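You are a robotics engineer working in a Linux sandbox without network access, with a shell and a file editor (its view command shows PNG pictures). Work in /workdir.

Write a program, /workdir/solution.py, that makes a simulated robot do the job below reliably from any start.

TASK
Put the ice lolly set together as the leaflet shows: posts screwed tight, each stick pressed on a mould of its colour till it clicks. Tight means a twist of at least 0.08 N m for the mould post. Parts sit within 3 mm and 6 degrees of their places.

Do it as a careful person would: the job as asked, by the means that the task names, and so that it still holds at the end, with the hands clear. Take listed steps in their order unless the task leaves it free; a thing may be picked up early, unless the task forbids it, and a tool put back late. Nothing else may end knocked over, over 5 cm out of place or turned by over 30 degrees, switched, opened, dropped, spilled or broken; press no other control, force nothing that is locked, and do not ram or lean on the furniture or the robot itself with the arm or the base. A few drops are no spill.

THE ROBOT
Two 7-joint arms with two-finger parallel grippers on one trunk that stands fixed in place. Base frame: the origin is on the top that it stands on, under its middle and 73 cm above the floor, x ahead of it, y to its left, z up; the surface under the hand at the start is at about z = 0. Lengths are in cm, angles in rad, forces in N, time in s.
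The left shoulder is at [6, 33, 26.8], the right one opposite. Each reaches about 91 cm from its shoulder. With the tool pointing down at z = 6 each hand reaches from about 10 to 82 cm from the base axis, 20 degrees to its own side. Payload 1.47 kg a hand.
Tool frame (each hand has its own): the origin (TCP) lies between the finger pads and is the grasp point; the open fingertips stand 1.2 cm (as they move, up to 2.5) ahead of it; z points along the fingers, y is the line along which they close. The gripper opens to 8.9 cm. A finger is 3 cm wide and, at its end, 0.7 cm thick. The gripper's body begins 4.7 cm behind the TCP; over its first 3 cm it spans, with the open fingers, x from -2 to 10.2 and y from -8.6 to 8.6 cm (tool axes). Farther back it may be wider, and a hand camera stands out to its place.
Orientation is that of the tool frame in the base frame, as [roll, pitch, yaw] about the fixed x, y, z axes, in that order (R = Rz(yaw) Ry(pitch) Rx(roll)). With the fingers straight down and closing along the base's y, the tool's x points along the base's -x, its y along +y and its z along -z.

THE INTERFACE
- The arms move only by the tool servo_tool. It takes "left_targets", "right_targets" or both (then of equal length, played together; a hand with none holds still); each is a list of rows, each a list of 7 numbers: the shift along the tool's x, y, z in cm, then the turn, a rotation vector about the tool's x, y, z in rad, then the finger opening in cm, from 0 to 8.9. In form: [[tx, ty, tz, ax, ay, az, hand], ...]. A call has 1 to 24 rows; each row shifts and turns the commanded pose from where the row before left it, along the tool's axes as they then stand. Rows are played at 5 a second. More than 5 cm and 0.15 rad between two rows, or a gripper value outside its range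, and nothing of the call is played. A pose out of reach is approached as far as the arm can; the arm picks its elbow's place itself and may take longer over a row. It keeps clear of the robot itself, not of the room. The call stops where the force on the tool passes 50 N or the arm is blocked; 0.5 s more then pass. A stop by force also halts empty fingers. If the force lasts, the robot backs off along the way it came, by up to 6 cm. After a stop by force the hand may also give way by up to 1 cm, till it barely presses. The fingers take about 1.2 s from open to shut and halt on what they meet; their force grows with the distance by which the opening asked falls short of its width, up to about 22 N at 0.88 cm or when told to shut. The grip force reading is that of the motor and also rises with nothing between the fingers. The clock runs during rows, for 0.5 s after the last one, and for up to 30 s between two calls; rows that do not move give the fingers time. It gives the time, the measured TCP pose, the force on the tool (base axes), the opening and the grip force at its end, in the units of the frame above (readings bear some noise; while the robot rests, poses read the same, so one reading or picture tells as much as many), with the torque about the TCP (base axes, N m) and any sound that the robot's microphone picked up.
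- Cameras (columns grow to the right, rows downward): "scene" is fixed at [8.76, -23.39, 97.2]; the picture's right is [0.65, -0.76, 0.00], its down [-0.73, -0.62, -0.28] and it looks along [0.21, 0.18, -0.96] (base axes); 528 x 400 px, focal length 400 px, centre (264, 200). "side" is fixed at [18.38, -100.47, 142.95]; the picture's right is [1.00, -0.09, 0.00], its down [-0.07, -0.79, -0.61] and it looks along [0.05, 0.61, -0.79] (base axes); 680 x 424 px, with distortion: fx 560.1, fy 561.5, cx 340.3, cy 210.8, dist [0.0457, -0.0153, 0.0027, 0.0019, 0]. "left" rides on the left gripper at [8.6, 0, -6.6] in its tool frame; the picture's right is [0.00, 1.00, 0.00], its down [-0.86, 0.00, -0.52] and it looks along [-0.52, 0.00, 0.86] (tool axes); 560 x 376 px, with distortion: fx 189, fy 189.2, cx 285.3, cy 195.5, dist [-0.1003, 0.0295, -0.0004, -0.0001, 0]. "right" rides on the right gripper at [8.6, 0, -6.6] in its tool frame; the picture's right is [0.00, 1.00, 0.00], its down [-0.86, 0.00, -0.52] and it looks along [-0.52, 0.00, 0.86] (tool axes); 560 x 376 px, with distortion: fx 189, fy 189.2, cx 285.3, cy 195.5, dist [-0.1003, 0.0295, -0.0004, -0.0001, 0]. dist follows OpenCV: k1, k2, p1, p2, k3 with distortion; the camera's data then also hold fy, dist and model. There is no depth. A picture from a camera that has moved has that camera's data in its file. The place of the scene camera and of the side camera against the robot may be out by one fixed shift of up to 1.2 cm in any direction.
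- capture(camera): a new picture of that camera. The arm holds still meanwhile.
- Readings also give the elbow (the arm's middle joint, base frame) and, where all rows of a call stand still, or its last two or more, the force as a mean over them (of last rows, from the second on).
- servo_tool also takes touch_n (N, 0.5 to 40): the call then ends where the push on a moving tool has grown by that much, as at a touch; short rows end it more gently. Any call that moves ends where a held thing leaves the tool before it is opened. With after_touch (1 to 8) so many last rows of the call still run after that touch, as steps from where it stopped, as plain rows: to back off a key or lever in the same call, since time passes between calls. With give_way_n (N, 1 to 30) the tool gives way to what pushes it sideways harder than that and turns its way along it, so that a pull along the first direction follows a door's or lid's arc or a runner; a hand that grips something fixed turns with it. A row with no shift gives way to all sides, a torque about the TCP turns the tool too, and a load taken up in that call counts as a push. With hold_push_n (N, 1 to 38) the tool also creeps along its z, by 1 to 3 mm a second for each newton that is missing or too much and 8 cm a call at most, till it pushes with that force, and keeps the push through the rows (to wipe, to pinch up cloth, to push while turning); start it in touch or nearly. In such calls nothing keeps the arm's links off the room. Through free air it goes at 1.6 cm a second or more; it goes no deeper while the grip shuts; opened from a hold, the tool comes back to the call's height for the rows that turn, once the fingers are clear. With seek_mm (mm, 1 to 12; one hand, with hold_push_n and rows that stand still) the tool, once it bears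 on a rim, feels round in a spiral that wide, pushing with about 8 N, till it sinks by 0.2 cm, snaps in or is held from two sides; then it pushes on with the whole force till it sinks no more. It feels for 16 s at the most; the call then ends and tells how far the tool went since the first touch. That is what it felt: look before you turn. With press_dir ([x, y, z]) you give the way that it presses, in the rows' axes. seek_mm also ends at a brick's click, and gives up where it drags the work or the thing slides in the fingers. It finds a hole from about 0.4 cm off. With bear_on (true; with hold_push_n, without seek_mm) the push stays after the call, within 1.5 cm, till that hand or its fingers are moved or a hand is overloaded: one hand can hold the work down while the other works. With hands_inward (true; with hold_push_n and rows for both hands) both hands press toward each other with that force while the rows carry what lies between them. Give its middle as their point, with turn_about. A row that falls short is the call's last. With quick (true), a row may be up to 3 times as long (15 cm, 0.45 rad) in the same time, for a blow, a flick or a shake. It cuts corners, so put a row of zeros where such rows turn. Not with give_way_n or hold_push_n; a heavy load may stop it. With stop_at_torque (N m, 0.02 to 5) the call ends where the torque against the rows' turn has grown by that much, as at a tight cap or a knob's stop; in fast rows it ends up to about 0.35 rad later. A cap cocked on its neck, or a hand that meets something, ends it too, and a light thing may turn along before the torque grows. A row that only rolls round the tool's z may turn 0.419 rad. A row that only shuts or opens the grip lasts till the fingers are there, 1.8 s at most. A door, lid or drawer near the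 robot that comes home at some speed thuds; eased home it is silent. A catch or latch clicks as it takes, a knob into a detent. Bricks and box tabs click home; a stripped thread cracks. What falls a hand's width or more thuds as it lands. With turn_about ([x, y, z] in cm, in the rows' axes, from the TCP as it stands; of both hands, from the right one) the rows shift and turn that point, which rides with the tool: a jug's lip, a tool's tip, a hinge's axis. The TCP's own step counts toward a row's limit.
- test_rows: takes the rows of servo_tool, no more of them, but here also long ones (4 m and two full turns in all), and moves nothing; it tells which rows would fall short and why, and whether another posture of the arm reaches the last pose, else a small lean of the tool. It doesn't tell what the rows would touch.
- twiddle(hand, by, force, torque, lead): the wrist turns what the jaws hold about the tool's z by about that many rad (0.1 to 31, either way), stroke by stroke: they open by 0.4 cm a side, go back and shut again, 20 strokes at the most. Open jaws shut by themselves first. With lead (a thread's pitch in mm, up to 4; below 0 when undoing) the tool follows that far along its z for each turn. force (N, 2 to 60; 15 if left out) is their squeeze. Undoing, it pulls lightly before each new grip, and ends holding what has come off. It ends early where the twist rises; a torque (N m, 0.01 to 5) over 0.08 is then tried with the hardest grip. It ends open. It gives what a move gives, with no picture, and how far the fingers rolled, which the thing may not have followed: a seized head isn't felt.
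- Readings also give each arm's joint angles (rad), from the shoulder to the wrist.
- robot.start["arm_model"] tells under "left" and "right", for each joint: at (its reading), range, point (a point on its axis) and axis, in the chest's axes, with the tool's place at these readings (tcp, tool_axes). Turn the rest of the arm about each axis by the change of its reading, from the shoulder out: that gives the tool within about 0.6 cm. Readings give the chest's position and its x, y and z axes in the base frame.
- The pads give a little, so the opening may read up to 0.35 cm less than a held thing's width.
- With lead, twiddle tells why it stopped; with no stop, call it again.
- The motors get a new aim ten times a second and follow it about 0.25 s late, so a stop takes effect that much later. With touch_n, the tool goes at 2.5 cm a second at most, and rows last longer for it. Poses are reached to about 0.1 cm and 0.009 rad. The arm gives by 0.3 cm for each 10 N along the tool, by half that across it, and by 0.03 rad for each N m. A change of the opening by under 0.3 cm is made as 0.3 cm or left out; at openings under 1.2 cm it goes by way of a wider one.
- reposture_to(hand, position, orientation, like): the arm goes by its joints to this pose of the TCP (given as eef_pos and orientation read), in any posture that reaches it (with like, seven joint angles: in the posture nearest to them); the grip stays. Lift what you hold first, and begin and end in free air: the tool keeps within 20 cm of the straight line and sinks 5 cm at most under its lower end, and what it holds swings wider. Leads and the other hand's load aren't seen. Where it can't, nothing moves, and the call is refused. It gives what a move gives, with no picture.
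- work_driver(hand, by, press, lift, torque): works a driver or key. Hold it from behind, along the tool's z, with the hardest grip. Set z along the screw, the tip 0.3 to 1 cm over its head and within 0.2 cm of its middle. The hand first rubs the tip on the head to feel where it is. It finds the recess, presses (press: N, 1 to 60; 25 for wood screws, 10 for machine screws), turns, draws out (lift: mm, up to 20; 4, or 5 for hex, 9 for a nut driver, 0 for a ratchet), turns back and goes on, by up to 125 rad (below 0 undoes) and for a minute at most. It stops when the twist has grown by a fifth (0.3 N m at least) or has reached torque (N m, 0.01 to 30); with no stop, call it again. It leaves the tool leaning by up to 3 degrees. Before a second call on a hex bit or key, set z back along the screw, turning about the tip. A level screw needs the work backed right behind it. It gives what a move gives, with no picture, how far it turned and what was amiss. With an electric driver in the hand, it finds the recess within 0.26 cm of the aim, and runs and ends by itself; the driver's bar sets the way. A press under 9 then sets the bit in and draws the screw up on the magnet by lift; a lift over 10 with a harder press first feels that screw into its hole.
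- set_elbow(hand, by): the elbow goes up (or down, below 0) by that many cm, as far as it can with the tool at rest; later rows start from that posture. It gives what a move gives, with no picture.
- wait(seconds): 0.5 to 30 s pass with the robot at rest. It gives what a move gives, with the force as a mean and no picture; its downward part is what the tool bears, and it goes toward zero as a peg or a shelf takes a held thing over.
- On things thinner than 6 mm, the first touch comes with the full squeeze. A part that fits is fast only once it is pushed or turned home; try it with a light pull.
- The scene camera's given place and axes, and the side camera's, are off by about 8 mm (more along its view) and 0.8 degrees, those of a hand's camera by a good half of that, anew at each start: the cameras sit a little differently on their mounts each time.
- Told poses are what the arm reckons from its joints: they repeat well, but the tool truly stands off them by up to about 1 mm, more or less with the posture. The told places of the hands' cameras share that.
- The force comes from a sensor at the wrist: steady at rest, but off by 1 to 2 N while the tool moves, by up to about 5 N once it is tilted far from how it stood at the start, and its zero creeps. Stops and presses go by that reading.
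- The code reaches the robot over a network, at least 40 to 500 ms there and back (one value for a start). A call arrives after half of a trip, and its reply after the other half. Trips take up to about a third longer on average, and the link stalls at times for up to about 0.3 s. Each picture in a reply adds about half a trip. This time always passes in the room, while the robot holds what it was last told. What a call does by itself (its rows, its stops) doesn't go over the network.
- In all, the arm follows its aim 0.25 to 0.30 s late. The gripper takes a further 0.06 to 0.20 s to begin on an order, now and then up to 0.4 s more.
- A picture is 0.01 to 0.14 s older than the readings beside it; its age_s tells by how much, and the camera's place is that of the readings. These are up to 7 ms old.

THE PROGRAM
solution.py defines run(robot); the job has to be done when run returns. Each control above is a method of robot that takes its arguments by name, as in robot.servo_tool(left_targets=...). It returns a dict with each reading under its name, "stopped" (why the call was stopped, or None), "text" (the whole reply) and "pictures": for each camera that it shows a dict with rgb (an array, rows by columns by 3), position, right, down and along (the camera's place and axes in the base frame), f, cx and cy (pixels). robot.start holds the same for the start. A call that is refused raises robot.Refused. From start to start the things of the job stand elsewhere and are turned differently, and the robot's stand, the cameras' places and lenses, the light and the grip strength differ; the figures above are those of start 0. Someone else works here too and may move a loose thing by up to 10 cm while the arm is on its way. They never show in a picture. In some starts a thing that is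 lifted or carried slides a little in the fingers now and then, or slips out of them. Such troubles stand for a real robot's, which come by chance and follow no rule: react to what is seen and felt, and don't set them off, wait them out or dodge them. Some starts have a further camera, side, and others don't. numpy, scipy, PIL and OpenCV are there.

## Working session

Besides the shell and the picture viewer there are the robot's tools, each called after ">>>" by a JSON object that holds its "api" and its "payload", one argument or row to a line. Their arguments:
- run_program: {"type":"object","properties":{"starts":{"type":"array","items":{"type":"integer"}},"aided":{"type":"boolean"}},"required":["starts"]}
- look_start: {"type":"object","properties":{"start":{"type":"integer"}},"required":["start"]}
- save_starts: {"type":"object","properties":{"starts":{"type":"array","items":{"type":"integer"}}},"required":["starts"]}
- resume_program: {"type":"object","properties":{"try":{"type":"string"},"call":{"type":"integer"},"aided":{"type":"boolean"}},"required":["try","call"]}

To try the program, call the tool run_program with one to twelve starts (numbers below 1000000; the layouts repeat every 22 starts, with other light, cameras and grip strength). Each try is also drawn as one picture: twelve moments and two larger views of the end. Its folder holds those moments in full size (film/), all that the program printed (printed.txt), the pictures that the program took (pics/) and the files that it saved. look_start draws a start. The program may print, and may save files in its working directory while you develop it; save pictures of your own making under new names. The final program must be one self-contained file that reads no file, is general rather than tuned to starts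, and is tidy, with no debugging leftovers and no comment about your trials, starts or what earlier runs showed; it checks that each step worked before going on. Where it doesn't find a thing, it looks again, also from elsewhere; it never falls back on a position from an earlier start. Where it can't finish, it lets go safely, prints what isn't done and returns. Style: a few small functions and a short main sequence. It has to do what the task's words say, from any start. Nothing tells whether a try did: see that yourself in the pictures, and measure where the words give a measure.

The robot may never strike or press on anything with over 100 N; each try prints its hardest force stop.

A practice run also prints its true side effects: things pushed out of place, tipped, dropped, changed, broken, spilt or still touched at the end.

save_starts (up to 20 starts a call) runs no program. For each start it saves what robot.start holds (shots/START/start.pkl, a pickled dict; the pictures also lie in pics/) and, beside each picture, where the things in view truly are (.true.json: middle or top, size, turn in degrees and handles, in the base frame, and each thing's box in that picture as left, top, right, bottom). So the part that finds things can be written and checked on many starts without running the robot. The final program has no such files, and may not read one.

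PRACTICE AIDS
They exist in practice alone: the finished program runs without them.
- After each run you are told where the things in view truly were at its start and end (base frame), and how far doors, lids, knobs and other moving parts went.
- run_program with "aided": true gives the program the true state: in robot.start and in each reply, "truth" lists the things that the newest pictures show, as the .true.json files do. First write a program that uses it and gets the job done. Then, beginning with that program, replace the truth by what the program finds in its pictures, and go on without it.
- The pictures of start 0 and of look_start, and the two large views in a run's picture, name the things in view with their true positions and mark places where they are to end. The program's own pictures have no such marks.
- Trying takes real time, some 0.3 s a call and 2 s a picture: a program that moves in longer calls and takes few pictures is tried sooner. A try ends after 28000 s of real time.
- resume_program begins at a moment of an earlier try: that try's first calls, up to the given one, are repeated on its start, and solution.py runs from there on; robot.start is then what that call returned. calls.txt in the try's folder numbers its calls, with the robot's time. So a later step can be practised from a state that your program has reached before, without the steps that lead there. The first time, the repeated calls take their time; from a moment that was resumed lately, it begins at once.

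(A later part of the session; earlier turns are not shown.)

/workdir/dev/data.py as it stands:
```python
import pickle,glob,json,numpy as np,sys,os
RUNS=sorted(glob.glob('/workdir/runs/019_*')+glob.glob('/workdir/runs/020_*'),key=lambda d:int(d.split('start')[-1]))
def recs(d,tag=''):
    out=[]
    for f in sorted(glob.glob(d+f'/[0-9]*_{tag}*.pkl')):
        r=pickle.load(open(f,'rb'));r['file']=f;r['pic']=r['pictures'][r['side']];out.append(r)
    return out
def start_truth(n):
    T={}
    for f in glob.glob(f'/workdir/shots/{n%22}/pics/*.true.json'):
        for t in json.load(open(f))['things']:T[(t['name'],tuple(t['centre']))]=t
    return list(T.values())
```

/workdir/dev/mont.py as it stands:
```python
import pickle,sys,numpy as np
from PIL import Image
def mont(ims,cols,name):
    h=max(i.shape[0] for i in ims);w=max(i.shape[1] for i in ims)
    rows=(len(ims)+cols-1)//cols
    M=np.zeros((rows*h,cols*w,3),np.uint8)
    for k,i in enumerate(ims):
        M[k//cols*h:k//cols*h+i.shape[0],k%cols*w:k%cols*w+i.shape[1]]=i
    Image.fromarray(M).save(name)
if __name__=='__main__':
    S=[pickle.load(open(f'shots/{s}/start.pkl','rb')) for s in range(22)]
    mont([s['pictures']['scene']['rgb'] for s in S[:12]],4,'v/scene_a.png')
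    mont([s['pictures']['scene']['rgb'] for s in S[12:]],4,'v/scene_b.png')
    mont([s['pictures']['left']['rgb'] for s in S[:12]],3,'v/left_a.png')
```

```bash
cd /workdir && cat src/e_job.py dev/shim.py; cat dev/sum.sh dev/vis.py
```

```text
# ------------------------------------------------------------------------------------ the job

# From how high above its seat a part is lowered, and below which height it is in.
ENTRIES = {'post': (2.0, 0.65), 'deck': (2.0, 0.45), 'mould': (6.8, 0.9), 'stick': (6.4, 4.9)}


class Job(Bench):
    lost = True         # whether the table has to be looked over before going on
    turned = 0.0        # how far the post in hand is screwed on

    def options(self, part, arms):
        """The ways to take the part to a free seat, the easiest first."""
        seats, found = self.seats(part), []
        for arm in arms:
            room = self.room(arm, part)
            for pick, width, cost in grasps(part):
                cost += strain(arm, pick, width + 1.4, room) + 0.3 * arm.parked
                for seat in seats if cost < np.inf else []:
                    place = self.base.pose @ seat @ inv(part.pose) @ pick
                    (reach, _, _, roll, _, _), source = arm.polar(place), arm.polar(pick)
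                    total = cost + strain(arm, place, width + 1.0, room) + 0.1 * abs(roll - source[3])
                    total += 2 * (norm((place - pick)[:2, 3]) > 1)
                    total += 0.02 * (reach + source[0]) * (part.kind == 'post')
                    found += [(total, arm, pick, width, place, seat)] if total < np.inf else []
        return [option[1:] for option in sorted(found, key=lambda option: option[0])]

    def plan(self, part, arms):
        refused = []
        for arm, pick, width, place, seat in self.options(part, arms):
            if len(refused) > 150 or any(pick is other for other in refused):
                continue
            self.make_way(arm)
            if abs(arm.joints[2]) > 0.8:
                arm.shift_elbow(20)
            if not arm.can_follow([raised(pick, 8), pick]):
                refused.append(pick)
            elif not arm.can_follow([raised(pick, 8), raised(place, 7), place]):
                refused.append(place)
            else:
                return arm, pick, width, seat
        return None

    def approach(self, part, arms):
        """Brings a hand over the part and looks, anew if the part is not quite where it was thought."""
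        for _ in range(4):
            if not (plan := self.plan(part, arms)):
                break
            arm, pick, width, seat = plan
            arm.opening, before = width + 1.4, part.pose
            if fit([part], [self.look(arm, raised(pick, 8))], RESTING) < SEEN:
                break
            if drift(before, part.pose) < 1:
                return arm, part.pose @ inv(before) @ pick, width, seat
        raise Trouble(f'the {part} cannot be taken where it was')

    def take(self, part, arms):
        arm, pick, width, seat = self.approach(part, arms)
        arm.move(raised(pick, 4))
        if arm.lower(4, 5):
            raise Trouble(f'the fingers met something on the way to the {part}')
        arm.grip(0)
        if abs(arm.width - width) > 0.4:
            raise Trouble(f'the {part} is not in the fingers')
        arm.load, arm.source, arm.held = part, part.pose, inv(arm.pose) @ part.pose
        arm.held[1, 3] -= apply(arm.held, (0, 0, max(GRIPS[part.kind][0], 0)))[1]      # the fingers centre it
        self.pending, part.rack = (part, seat), 0
        return arm, seat

    def offset(self, arm, seat):
        """Where the held part is, seen from its seat."""
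        return (inv(self.base.pose @ seat) @ arm.pose @ arm.held)[:3, 3]

    def entered(self, arm):
        part, seat = self.pending
        offset = self.offset(arm, seat)
        return norm(offset[:2]) < 0.7 and offset[2] < ENTRIES[part.kind][1]

    def regard(self, arm, view):
        """Sees whether the held part has slid in the fingers."""
        part = arm.load
        before, freedom = part.pose, [.15, .15, 1, .02, .02, .005] if part is self.deck else [.03, .03, 1, .005, .005, .005]
        quality = fit([part], [view], np.array(freedom), pivot=pose(arm.pose[:3, 3]), reaches=(12, 7, 4, 2.5, 2))
        if quality > SEEN and (part is self.deck or drift(before, part.pose) > 0.25):
            arm.held = inv(arm.pose) @ part.pose

    def line_up(self, arm, seat, height):
        """Carries the held part to this height over its seat, checking both by sight."""
        if arm.load is self.deck:       # it will hide the base
            self.track(self.look(arm, raised(arm.aim, 9)))
        for _ in range(3):
            view = self.look(arm, raised(self.base.pose @ seat @ inv(arm.held), height + 1))
            self.regard(arm, view)
            if arm.load is self.deck or self.track(view):
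                return arm.move(raised(self.base.pose @ seat @ inv(arm.held), height))
        raise Trouble('the set does not stay put')

    def bring(self, part, arms):
        """Takes the part and enters it into its seat."""
        arm, seat = self.take(part, arms)
        height, inside = ENTRIES[part.kind]
        depth = inside - 0.4 if part.kind == 'stick' else -0.4
        if not self.entered(arm):
            self.turned = 0
            self.line_up(arm, seat, height)
            arm.lower(height - depth, 3.5)
        for _ in range(2):
            if self.offset(arm, seat)[2] > inside:
                arm.seek()
                arm.lower(max(self.offset(arm, seat)[2] - depth, 0.2), 3.5)
        if self.offset(arm, seat)[2] > inside + 0.25:
            raise Trouble(f'the {part} does not go into its place')
        return arm, seat

    def let_go(self, arm):
        arm.play([arm.pose])
        arm.load = None
        arm.grip(min(8.9, arm.width + 1.1))
        arm.move(raised(arm.aim, 7))

    def finish(self, arm, part, seat):
        """Lets go and looks. A post's twist and a stick's click have told already; the rest must be seen in place."""
        part.pose, part.placed, self.sights = self.base.pose @ seat, True, []
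        self.let_go(arm)
        view = self.look(arm)
        self.track(view)
        if part.kind in ('deck', 'mould') and match([part], [view]) < 0.2:
            part.placed = False
            raise Trouble(f'the {part} does not sit in its place')

    def clear_of_shoulder(self, arm):
        """The least move of the base, within the room it has, that takes its studs out of the arm's blind zone."""
        rim = ring(1.9, *SHAPES['base'][0][-1][1:], 2)
        rim = np.vstack([rim + share * (np.roll(rim, 1, axis=0) - rim) for share in np.arange(0, 1, 0.1)])
        room = self.room(arm, self.base, own_column=False)

        def cost(move):
            where = pose((*move[:2], 0)) @ self.base.pose @ upright((0, 0, 0), move[2])
            studs = apply(where, [(STUD_X, 0, 0), (-STUD_X, 0, 0)]) - arm.shoulder
            gap = room.gap(np.c_[apply(where, rim), np.full(len(rim), 0.8)])
            return 4 * max(0, 20.5 - norm(studs[:, :2], axis=1).min()) + 8 * max(0, -gap) + norm(move * [1, 1, 8])

        moves = np.array(list(itertools.product(np.arange(0, 4.1, .5), range(-2, 3), np.arange(-.3, .31, .05))))
        *shift, turn = min(moves, key=cost)
        return pose((*shift, 0)) @ self.base.pose @ upright((0, 0, 0), turn)

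    def slide_base(self):
        """Where the base lies too near a shoulder, two fingertips on it draw it out a little."""
        arm = min(self.arms, key=lambda arm: norm(self.base.position - arm.shoulder))
        for _ in range(3):
            goal, room = self.clear_of_shoulder(arm), self.room(arm, self.base)
            if drift(self.base.pose, goal) < 1.2:
                return
            holds = [tool_pose((x, -2.5, 0.5), -np.pi / 2, (lean, 0, 0)) @ pose((-1.5, 0, -tip_reach(8.9)))
                     for x in (0, 3, -3) for lean in (0.1, 0.2, 0.3)]
            hold = min(holds, key=lambda h: sum(strain(arm, at @ h, 8.9, room) for at in (self.base.pose, goal)))
            self.make_way(arm)
            arm.opening = 8.9
            self.travel(arm, raised(self.base.pose @ hold, 1.5))
            if not arm.lower(2.5, 4):
                raise Trouble('the base is not felt where it was')
            arm.play(arm.route([goal @ inv(self.base.pose) @ raised(arm.aim, -0.1)], 0.4))
            self.base.pose = goal
            self.track(self.look(arm, raised(arm.aim, 12)))

    def screw(self, arm, post):
        """Turns the post home, stroke by stroke, till the twist has twice stopped the hand."""
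        (radius, azimuth, *_), height, room = arm.polar(arm.pose), arm.aim[2, 3], self.room(arm, post)
        height += self.turned * THREAD_PITCH / (2 * np.pi)

        def at(roll, push=0.0):
            return arm.from_polar(radius, azimuth, height - push - self.turned * THREAD_PITCH / (2 * np.pi), roll)

        def rolls(end, step):
            start = arm.polar(arm.aim)[3]
            return np.linspace(start, end, int(abs(end - start) / step) + 2)[1:]

        span, stops, almost = 0.6, 0, THREAD_ANGLE - 2.7
        while span < 1.95 and all(strain(arm, at(side * (span + 0.2)), 3, room) < 9 for side in (1, -1)):
            span += 0.2
        for _ in range(int(16 / span) + 5):
            start, near = arm.polar(arm.aim)[3], self.turned > almost - 0.1
            end, push, step = (-span, 0.7, 0.1) if near else (max(-span, start - almost + self.turned), 0.35, 0.4)
            arm.play([at(start, push)] * 2)
            stops += arm.play([at(roll, push) for roll in rolls(min(end, start), step)], stop_at_torque=0.14)
            now = arm.polar(arm.pose)[3]
            self.turned += start - now
            if stops >= 2 and self.turned > THREAD_ANGLE / 2:
                return
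            if now < 0.6 - span:
                arm.play([at(now)])
                arm.grip(2.9)
                arm.play([at(roll) for roll in rolls(span, 0.41)])
                arm.grip(0)
                if abs(arm.width - GRIPS['post'][1]) > 0.4:
                    break
        raise Trouble(f'the {post} does not come tight')

    def steady(self):
        """Rests the left fingertips on the deck's end, which would tip when a stick is pressed."""
        arm = self.left
        holds = [self.deck.pose @ upright((10.15 + 2 * turn, 0, 0.4), turn) @ tool_pose((0, 0, 0), 0, (0, lean, 0))
                 @ pose((-1.5, 0, -tip_reach(8.9))) for lean in (0.9, 0.72, 0.55) for turn in (0, -0.28)]
        radius, azimuth, *_ = arm.polar(holds[0])
        self.make_way(arm)
        arm.opening, ready = 8.9, arm.from_polar(max(radius - 6, 30), azimuth + 0.35, 28, 1.6)
        self.travel(arm, ready)
        arm.settle(ready)
        for hold in holds:
            if self.room(arm, self.deck).gap(arm.balls(hold)) > 0 and arm.can_follow([raised(hold, 8), hold]):
                self.travel(arm, raised(hold, 1.2))
                if not arm.lower(2, 3) or abs(arm.pose[2, 3] - hold[2, 3]) > 0.5:
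                    raise Trouble('the deck is not felt where it was')
                arm.play([raised(arm.aim, -0.3)] * 2)
                self.steadying, self.sights = True, []
                return
        raise Trouble('the left hand cannot steady the deck')

    def press(self, arm, stick, seat):
        arm.lower(self.offset(arm, seat)[2] + 0.3, 22)
        while 'snap' not in arm.text:
            if arm.push > 42 or (inv(self.base.pose @ seat) @ arm.aim @ arm.held)[2, 3] < -2.5:
                raise Trouble(f'the {stick} does not click')
            arm.play([raised(arm.aim, -0.2)] * 2)

    def next_part(self, kind, arms):
        """A part that is half in already, else the nearest to a shoulder of those that can be taken."""
        def effort(part):
            begun = min(norm((part.position - (self.base.pose @ seat)[:3, 3])[:2]) for seat in self.seats(part)) < 1
            reach = min(norm((part.position - arm.shoulder)[:2]) for arm in self.arms)
            return not begun, -part.position[1] if kind == 'post' else reach

        for part in sorted(self.loose(kind), key=effort):
            if self.plan(part, arms):
                return part
        raise Trouble(f'no hand can take a {kind} to its place')

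    def mount(self, kind):
        """Puts one more part of this kind into its place."""
        if not self.loose(kind):
            return
        if kind == 'stick' and not self.steadying:
            self.steady()
        arms = [self.right] if kind == 'stick' else self.arms
        part = self.next_part(kind, arms)
        upright_before = part.stands
        arm, seat = self.bring(part, arms)
        if kind == 'post' and not upright_before:       # it cannot be turned in this grip
            self.let_go(arm)
            part.pose = raised(self.base.pose @ seat, CAUGHT['post'][0])
            return self.mount(kind)
        if kind == 'post':
            arm.load = None
            self.screw(arm, part)
        if kind == 'stick':
            arm.load = None
            self.press(arm, part, seat)
        self.finish(arm, part, seat)

    def withdraw(self):
        """Puts back what is held and takes both hands out of the way."""
        for arm in self.arms[::-1]:
            arm.read(self.robot.wait(seconds=1))
            if arm.load and arm.width > 0.3 and not self.entered(arm):
                self.travel(arm, raised(arm.source @ inv(arm.held), 6.5))
                arm.lower(6.8, 4)
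            if arm.pose[2, 3] < 21:
                self.let_go(arm)
            arm.load = None
            self.park(arm)
        self.steadying = False

    def attempt(self, step, *arguments):
        """Does the step; after a mishap it looks the table over afresh and tries again."""
        for _ in range(4):
            try:
                if self.lost:
                    self.withdraw()
                    self.survey()
                    self.lost = False
                return step(*arguments)
            except (Trouble, self.robot.Refused) as trouble:
                self.lost, why = True, trouble
        raise Trouble(why)


def run(robot):
    job = Job(robot)
    try:
        job.attempt(job.slide_base)
        for kind in ('post', 'deck', 'mould', 'stick'):
            while job.loose(kind):
                job.attempt(job.mount, kind)
    except Trouble as why:
        print(f'Stopped, as {why}. Not in place:', ', '.join(str(part) for part in job.parts if not part.placed))
    try:
        job.withdraw()
    except (Trouble, robot.Refused) as why:
        print(f'The hands are not parked, as {why}.')


# ==== development shim
import pickle, time, traceback
NAMES={'base':'mould base','deck':'mould deck','post':'mould post','mould':'lolly mould','stick':'lolly stick'}
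HALF={'base':.95,'deck':.2,'post':3.7,'mould':4.2,'stick':5.1}
DEV={'n':0,'t':0,'truth':None,'job':None}
def log(*a):
    with open('log.txt','a') as f: print(*[np.round(x,2).tolist() if isinstance(x,(np.ndarray,float)) else x for x in a],file=f)
def patch(owner,name):
    def deco(f):
        old=getattr(owner,name) if owner else globals()[name]
        new=lambda *a,**k:f(old,*a,**k)
        setattr(owner,name,new) if owner else globals().__setitem__(name,new)
    return deco
def err(part):
    ts=[t for t in DEV['truth'] or [] if t['name']==NAMES[part.kind]]
    if not ts or part.pose is None:return ''
    mid=apply(part.pose,(0,0,HALF[part.kind]));t=min(ts,key=lambda t:norm(mid-t['centre']))
    e=np.r_[mid-t['centre'],0 if part.kind=='post' else np.degrees(wrap(2*(yaw_of(part.pose)-np.radians(t['yaw'])))/2),t['tilt']]
    return ('BIG ' if norm(e[:3])>.25 or abs(e[3])>2.5 else 'e ')+str(np.round(e,2).tolist())
class Proxy:
    def __init__(s,r):s._r=r
    def __getattr__(s,n):
        f=getattr(s._r,n)
        if n in('start','Refused') or not callable(f):return f
        def g(*a,**k):
            try:r=f(*a,**k)
            except s._r.Refused as e:
                log('   REFUSED',n,str(e)[:150]);raise
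            DEV['t']=r.get('t',DEV['t'])
            if n=='capture':DEV['truth']=r.get('truth')
            if n=='test_rows':
                if 'fall short' in r['text']:log('   TEST',r['text'][:160].replace('\n',' '))
            elif n!='capture':
                for l in r['text'].split('\n'):
                    if 'heard' in l:log('   HEARD',r['t'],l)
                if n in('set_elbow','reposture_to'):log('   ',n,k['hand'],r[k['hand']+'_joint angles'])
                if 'out of reach' in r['text'] or r['stopped'] and not any(w in r['text'] for w in('was asked','amount asked','it sank')):log('   STOP',r['t'],n,r['stopped'] or 'reach')
            return r
        return g
@patch(Trouble,'__init__')
def _(old,s,*a):
    log('   TROUBLE',DEV['t'],*a,[f.name for f in traceback.extract_stack()[:-2] if f.name not in('_','<lambda>')][-4:]);Exception.__init__(s,*a)
@patch(Bench,'look')
def _(old,s,arm,where=None):
    v=old(s,arm,where);tag=[f.name for f in traceback.extract_stack() if f.name not in('_','<lambda>','<listcomp>')][-1]
    pickle.dump(dict(pic=v.picture,side=arm.side,tool=arm.pose,width=arm.width,mount=arm.mount,white=arm.white,truth=DEV['truth'],tag=tag,
        parts=[(p.kind,p.colour,p.pose,p.placed,p.rack) for p in s.parts],hands=s.other(arm).balls() if s.steadying else None,
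        index=s.parts.index(DEV['part']) if DEV.get('part') else None),open(f"{DEV['n']:03d}_{tag}.pkl",'wb'));DEV['n']+=1
    return v
@patch(Bench,'survey')
def _(old,s):
    t=time.process_time();old(s);log('survey',DEV['t'],'cpu',time.process_time()-t,'pic',DEV['n'])
    for p in s.parts:
        if not p.placed or p is s.base:log('     ',str(p),p.middle,round(np.degrees(yaw_of(p.pose))),'' if p.stands else 'LIES')
@patch(None,'fit')
def _(old,parts,views,*a,**k):
    b=parts[0].pose;q=old(parts,views,*a,**k);tag=[f.name for f in traceback.extract_stack() if f.name not in('_','<lambda>')][-1]
    if tag in('approach','regard','calibrate') or tag=='track' and k['reaches'][0]==3:log('   fit',tag,DEV['n']-1,'q',float(q),'d',float(drift(b,parts[0].pose)),err(parts[0]))
    return q
@patch(Job,'mount')
def _(old,s,kind):
    log('t',DEV['t'],kind);return old(s,kind)
@patch(Job,'plan')
def _(old,s,part,arms):
    DEV['part']=part;r=old(s,part,arms)
    if not r:log('  NOPLAN',str(part),part.position);return r
    if any(f.name=='next_part' for f in traceback.extract_stack()):return r
    arm,pick,width,seat=r
    log('  plan',str(part),arm.side,width,arm.polar(pick),arm.polar(s.base.pose@seat@inv(part.pose)@pick));return r
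@patch(Job,'take')
def _(old,s,*a):
    r=old(s,*a);DEV['seat']=r[1];log('   gripped',r[0].width);return r
@patch(Arm,'lower')
def _(old,s,d,t):
    r=old(s,d,t)
    if s.held is not None and s.opening==0:log('   lower',float(d),r,DEV['job'].offset(s,DEV['seat']),s.push)
    return r
@patch(Arm,'seek')
def _(old,s):
    old(s);log('   SEEK',DEV['job'].offset(s,DEV['seat']),(s.stopped or '')[:70])
@patch(Job,'screw')
def _(old,s,arm,post):
    old(s,arm,post);log('   screwed',float(s.turned))
@patch(Job,'press')
def _(old,s,arm,stick,seat):
    old(s,arm,stick,seat);log('   pressed',s.offset(arm,seat),arm.push)
@patch(Job,'steady')
def _(old,s):
    old(s);log('   steady',s.left.polar(s.left.pose),s.left.push,s.left.joints)
@patch(Job,'__init__')
def _(old,s,robot):
    old(s,robot);DEV['job']=s
@patch(None,'run')
def _(old,robot):
    try:old(Proxy(robot))
    except Exception:
        log(traceback.format_exc());raise
    log('END',DEV['t'],'cpu',time.process_time(),[str(p) for p in DEV['job'].parts if not p.placed])
@patch(Job,'clear_of_shoulder')
def _(old,s,arm):
    g=old(s,arm);log('  SLIDE',s.base.position,float(np.degrees(yaw_of(s.base.pose))),'->',g[:2,3],float(np.degrees(yaw_of(g))));return g
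#!/bin/bash
# short digest of a run's logs
for d in $(ls -d /workdir/runs/$1_* | sort -V); do echo "== $(basename $d) seeks $(grep -c SEEK $d/log.txt) tests $(grep -c TEST $d/log.txt) snaps $(grep -c 'HEARD.*snap' $d/log.txt) big $(grep -v calibrate $d/log.txt | grep -c BIG) screwed $(grep screwed $d/log.txt | awk '{print $2}' | paste -sd,) $(grep END $d/log.txt | cut -c1-70)"
grep -E "TROUBLE|REFUSED|STOP|HEARD|Error|LIES" $d/log.txt | grep -v -e "set_elbow reach" -e "heard: snap" | cut -c1-170 | head -${2:-8}; done
import sys,time;sys.path.insert(0,'/workdir/dev')
for f in('a_base','b_vision','c_plan','d_bench','e_job'):exec(compile(open(f'/workdir/src/{f}.py').read(),f,'exec'))
from data import *
from mont import mont
np.set_printoptions(precision=2,suppress=True,linewidth=200)
NAMES={'base':'mould base','deck':'mould deck','post':'mould post','mould':'lolly mould','stick':'lolly stick'}
HALF={'base':.95,'deck':.2,'post':3.7,'mould':4.2,'stick':5.1}
class R0:
    def __init__(s,n):s.start=pickle.load(open(f'/workdir/shots/{n%22}/start.pkl','rb'));s.start.setdefault('stopped',None)
def mkview(r,arm):
    b=hand_balls(min(r['width'],8.9))[:-2];b=np.c_[apply(r['tool'],b[:,:3]),b[:,3]]
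    if r.get('hands') is not None:b=np.vstack([b,r['hands']])
    v=View(arm,r['pic'],b);v.r=r;return v
def err(part,truth):
    mid=apply(part.pose,(0,0,HALF[part.kind]));t=min([t for t in truth if t['name']==NAMES[part.kind]],key=lambda t:norm(mid-t['centre']))
    return np.r_[mid-t['centre'],0 if part.kind=='post' else np.degrees(wrap(2*(yaw_of(part.pose)-np.radians(t['yaw'])))/2)]
def draw(v,parts,sc=4,size=50,shade=None):
    p=parts[0];c=v.project(p.points()).mean(0).round().astype(int);x0,y0=np.clip(c-size,0,[560-2*size,376-2*size])
    im=v.picture['rgb'] if shade is None else np.repeat((v.map(p.colour).clip(0,1)*255).astype(np.uint8)[...,None],3,2)
    im=(255*(im[y0:y0+2*size,x0:x0+2*size]/255.)**.7).astype(np.uint8);im=cv2.resize(im,None,fx=sc,fy=sc,interpolation=cv2.INTER_CUBIC)
    for p in parts:
        for q in v.outline(p)[1]:cv2.circle(im,tuple(((q-[x0,y0]+.5)*sc).astype(int).tolist()),1,(0,255,255),-1)
    return im
def load(f):
    """a view and the parts from a picture saved by the shim"""
    r=pickle.load(open(f,'rb'));job=Job(R0(0));arm=getattr(job,r['side']);arm.mount,arm.white=r['mount'],r['white']
    for p,(k,c,T,pl,rack) in zip(job.parts,r['parts']):p.pose,p.placed,p.rack=T,pl,rack
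    v=mkview(r,arm);screen([v],job.found());return v,job,None if r['index'] is None else job.parts[r['index']]
```

```bash
cd /workdir && cat runs/029_start29/log.txt | cut -c1-220; ls runs/029_start29 runs/029_start29/film; cat runs/029_start29/printed.txt | tail
```

```text
    reposture_to left [-0.906, -0.328, -0.035, 1.995, -0.01, 1.471, -1.585]
    reposture_to left [-0.927, -0.325, -0.019, 1.991, -0.005, 1.477, 0.862]
   fit calibrate 3 q 0.75 d 0.01 BIG [-0.76, -0.35, -0.01, 0.42, 0.0]
   fit calibrate 7 q 0.8 d 0.76 e [-0.11, 0.03, -0.01, 0.36, 0.0]
   fit calibrate 7 q 0.87 d 0.15 e [-0.05, -0.06, -0.01, -0.05, 0.0]
   fit calibrate 11 q 0.92 d 0.1 e [-0.12, -0.09, -0.01, 0.11, 0.0]
survey 66.1 cpu 2.98 pic 12
      blue base [22.49, -21.03, 0.51] 95 
      white deck [41.48, -23.49, 2.2] 90 
      orange mould [16.13, 6.22, 4.8] -85 
      orange mould [10.82, -3.31, 4.8] -85 
      yellow mould [23.04, -1.9, 4.8] -85 
      yellow mould [10.15, 5.61, 4.8] -85 
      purple mould [22.04, 6.94, 4.8] -85 
      purple mould [17.11, -2.65, 4.8] -85 
      orange stick [30.01, -39.84, 5.9] 86 
      orange stick [24.08, -48.82, 5.9] 86 
      yellow stick [18.1, -39.8, 5.9] 86 
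      yellow stick [30.04, -48.83, 5.9] 86 
      purple stick [23.97, -39.83, 5.9] 86 
      purple stick [18.1, -48.78, 5.9] 86 
      grey post [38.9, -8.48, 3.71] 57 
      grey post [38.63, -42.54, 3.7] 24 
  SLIDE [22.49, -21.03, 0.01] 94.76 -> [23.49, -20.03] 106.22
   fit track 12 q 0.62 d 0.01 e [0.02, -0.08, -0.03, 0.76, 0.0]
  SLIDE [23.62, -20.18, 0.02] 101.76 -> [24.12, -20.18] 104.62
t 87.7 post
  plan grey post right 1.9 [41.03, 0.64, 6.51, 0.35, -0.0, 0.0] [19.88, 0.16, 7.32, 0.57, 0.0, -0.0]
   fit approach 13 q 0.56 d 0.38 e [-0.12, 0.01, 0.01, 0.0, 0.0]
   gripped 1.88
   fit regard 14 q 0.6 d 0.05 e [-0.09, -0.02, -0.07, 0.0, 0.0]
   fit track 14 q 0.61 d 0.05 e [-0.03, -0.0, 0.0, 0.57, 0.0]
   lower 2.4 True [0.04, 0.04, 0.91] -0.1
   SEEK [0.14, -0.13, 0.38] stopped in row 4 (right hand): it sank and bears again, or is held fro
   lower 0.78 True [0.15, -0.12, 0.37] 0.1
   screwed 18.94
   fit track 15 q 0.76 d 0.01 e [-0.04, 0.04, 0.02, 0.13, 0.0]
t 168.2 post
  plan grey post right 1.9 [34.0, -0.28, 6.5, 0.71, 0.0, -0.0] [26.74, 0.99, 7.38, 0.85, 0.0, 0.0]
   fit approach 16 q 0.85 d 0.68 e [-0.11, 0.06, 0.0, 0.0, 0.0]
   gripped 1.88
   STOP 180.7 servo_tool stopped in row 12 (right hand): the held thing left the tool; the commanded pose is now the measured one
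   TROUBLE 180.7 the right arm was halted: stopped in row 12 (right hand): the held thing left the tool; the commanded pose is now the measured one ['look', 'travel', 'move', 'play']
    reposture_to right [-0.909, -0.326, -0.033, 1.995, -0.01, 1.473, -0.838]
survey 225.0 cpu 8.01 pic 29
      blue base [23.28, -20.37, 0.5] 105 
      white deck [41.45, -23.42, 2.2] 90 
      orange mould [16.08, 6.25, 4.8] -82 
      orange mould [11.11, -3.19, 4.8] -82 
      yellow mould [23.11, -1.97, 4.8] -82 
      yellow mould [10.2, 5.62, 4.8] -82 
      purple mould [17.04, -2.63, 4.8] -82 
      purple mould [22.12, 6.89, 4.8] -82 
      orange stick [30.01, -39.8, 5.9] 89 
      orange stick [24.04, -48.77, 5.9] 89 
      yellow stick [18.04, -39.78, 5.9] 89 
      yellow stick [30.01, -48.76, 5.9] 89 
      purple stick [24.02, -39.8, 5.91] 89 
      purple stick [18.05, -48.77, 5.9] 89 
      grey post [23.27, -15.77, 1.46] -76 LIES
t 225.0 post
  NOPLAN grey post [26.85, -14.85, 1.45]
   TROUBLE 225.0 no hand can take a post to its place ['run', 'attempt', 'mount', 'next_part']
survey 270.8 cpu 8.09 pic 41
      blue base [23.27, -20.37, 0.5] 105 
      white deck [41.45, -23.43, 2.2] 90 
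      orange mould [16.09, 6.26, 4.8] -83 
      orange mould [11.12, -3.15, 4.8] -83 
      yellow mould [23.11, -1.95, 4.8] -83 
      yellow mould [10.18, 5.62, 4.8] -83 
      purple mould [17.03, -2.59, 4.8] -83 
      purple mould [22.11, 6.88, 4.8] -83 
      orange stick [29.97, -39.78, 5.9] 89 
      orange stick [24.03, -48.76, 5.9] 89 
      yellow stick [18.03, -39.8, 5.9] 89 
      yellow stick [29.97, -48.76, 5.9] 89 
      purple stick [23.99, -39.8, 5.91] 89 
      purple stick [18.04, -48.74, 5.9] 89 
      grey post [23.24, -15.77, 1.44] -75 LIES
t 270.8 post
  NOPLAN grey post [26.82, -14.84, 1.45]
   TROUBLE 270.8 no hand can take a post to its place ['run', 'attempt', 'mount', 'next_part']
    reposture_to right [-0.972, -0.326, 0.016, 1.991, 0.007, 1.477, 0.29]
survey 319.4 cpu 8.18 pic 53
      blue base [23.3, -20.4, 0.5] 105 
      white deck [41.47, -23.43, 2.2] 90 
      orange mould [16.08, 6.22, 4.8] -82 
      orange mould [11.1, -3.16, 4.8] -82 
      yellow mould [23.11, -1.92, 4.8] -82 
      yellow mould [10.16, 5.64, 4.8] -82 
      purple mould [17.07, -2.57, 4.8] -82 
      purple mould [22.12, 6.91, 4.8] -82 
      orange stick [30.0, -39.83, 5.9] 89 
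      orange stick [24.02, -48.79, 5.9] 89 
      yellow stick [18.05, -39.82, 5.9] 89 
      yellow stick [29.98, -48.78, 5.9] 89 
      purple stick [24.01, -39.82, 5.91] 89 
      purple stick [18.06, -48.77, 5.9] 89 
      grey post [23.24, -15.76, 1.4] -75 LIES
t 319.4 post
  NOPLAN grey post [26.82, -14.84, 1.42]
   TROUBLE 319.4 no hand can take a post to its place ['run', 'attempt', 'mount', 'next_part']
   TROUBLE 319.4 no hand can take a post to its place ['_run_code', '<module>', 'run', 'attempt']
END 333.7 cpu 28.73 ['white deck', 'orange mould', 'orange mould', 'yellow mould', 'yellow mould', 'purple mould', 'purple mould', 'orange stick', 'orange stick', 'yellow stick', 'yellow stick', 'purple stick', 'purple s
runs/029_start29:
000_survey.pkl
001_survey.pkl
002_survey.pkl
003_survey.pkl
004_calibrate.pkl
005_calibrate.pkl
006_calibrate.pkl
007_calibrate.pkl
008_calibrate.pkl
009_calibrate.pkl
010_calibrate.pkl
011_calibrate.pkl
012_slide_base.pkl
013_approach.pkl
014_line_up.pkl
015_finish.pkl
016_approach.pkl
017_survey.pkl
018_survey.pkl
019_survey.pkl
020_survey.pkl
021_survey.pkl
022_survey.pkl
023_survey.pkl
024_survey.pkl
025_survey.pkl
026_survey.pkl
027_survey.pkl
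028_survey.pkl
029_survey.pkl
030_survey.pkl
031_survey.pkl
032_survey.pkl
033_survey.pkl
034_survey.pkl
035_survey.pkl
036_survey.pkl
037_survey.pkl
038_survey.pkl
039_survey.pkl
040_survey.pkl
041_survey.pkl
042_survey.pkl
043_survey.pkl
044_survey.pkl
045_survey.pkl
046_survey.pkl
047_survey.pkl
048_survey.pkl
049_survey.pkl
050_survey.pkl
051_survey.pkl
052_survey.pkl
calls.txt
film
film.png
log.txt
pics
printed.txt
solution.py

runs/029_start29/film:
00_0s.png
01_17s.png
02_42s.png
03_60s.png
04_82s.png
05_105s.png
06_126s.png
07_163s.png
08_193s.png
09_234s.png
10_296s.png
11_334s.png
Stopped, as no hand can take a post to its place. Not in place: white deck, orange mould, orange mould, yellow mould, yellow mould, purple mould, purple mould, orange stick, orange stick, yellow stick, yellow stick, purple stick, purple stick, grey post
```

```bash
cd /workdir && grep -n "" runs/029_start29/calls.txt | sed -n '150,200p' | cut -c1-260; cat dev/mont.py 2>/dev/null | head -30
```

```text
150:150 244.3 s capture
151:151 246.4 s servo_tool
152:152 246.4 s capture
153:153 248.7 s servo_tool
154:154 248.8 s capture
155:155 250.4 s servo_tool
156:156 250.5 s capture
157:157 252.5 s servo_tool
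158:158 252.6 s capture
159:159 257.6 s servo_tool
160:160 260.2 s servo_tool
161:161 260.3 s capture
162:162 261.9 s servo_tool
163:163 262.0 s capture
164:164 264.2 s servo_tool
165:165 264.3 s capture
166:166 266.9 s servo_tool
167:167 267.0 s capture
168:168 268.7 s servo_tool
169:169 268.7 s capture
170:170 270.8 s servo_tool
171:171 270.9 s capture
172:172 280.2 s wait
173:173 283.6 s servo_tool
174:174 284.9 s reposture_to
175:175 286.5 s wait
176:176 289.9 s servo_tool
177:177 290.0 s capture
178:178 291.6 s servo_tool
179:179 291.7 s capture
180:180 293.8 s servo_tool
181:181 293.9 s capture
182:182 296.1 s servo_tool
183:183 296.2 s capture
184:184 297.8 s servo_tool
185:185 297.9 s capture
186:186 299.9 s servo_tool
187:187 300.0 s capture
188:188 304.9 s servo_tool
189:189 307.5 s servo_tool
190:190 307.5 s capture
191:191 309.2 s servo_tool
192:192 309.3 s capture
193:193 312.1 s servo_tool
194:194 312.2 s capture
195:195 315.6 s servo_tool
196:196 315.7 s capture
197:197 317.3 s servo_tool
198:198 317.4 s capture
199:199 319.4 s servo_tool
200:200 319.5 s capture
import pickle,sys,numpy as np
from PIL import Image
def mont(ims,cols,name):
    h=max(i.shape[0] for i in ims);w=max(i.shape[1] for i in ims)
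    rows=(len(ims)+cols-1)//cols
    M=np.zeros((rows*h,cols*w,3),np.uint8)
    for k,i in enumerate(ims):
        M[k//cols*h:k//cols*h+i.shape[0],k%cols*w:k%cols*w+i.shape[1]]=i
    Image.fromarray(M).save(name)
if __name__=='__main__':
    S=[pickle.load(open(f'shots/{s}/start.pkl','rb')) for s in range(22)]
    mont([s['pictures']['scene']['rgb'] for s in S[:12]],4,'v/scene_a.png')
    mont([s['pictures']['scene']['rgb'] for s in S[12:]],4,'v/scene_b.png')
    mont([s['pictures']['left']['rgb'] for s in S[:12]],3,'v/left_a.png')
```

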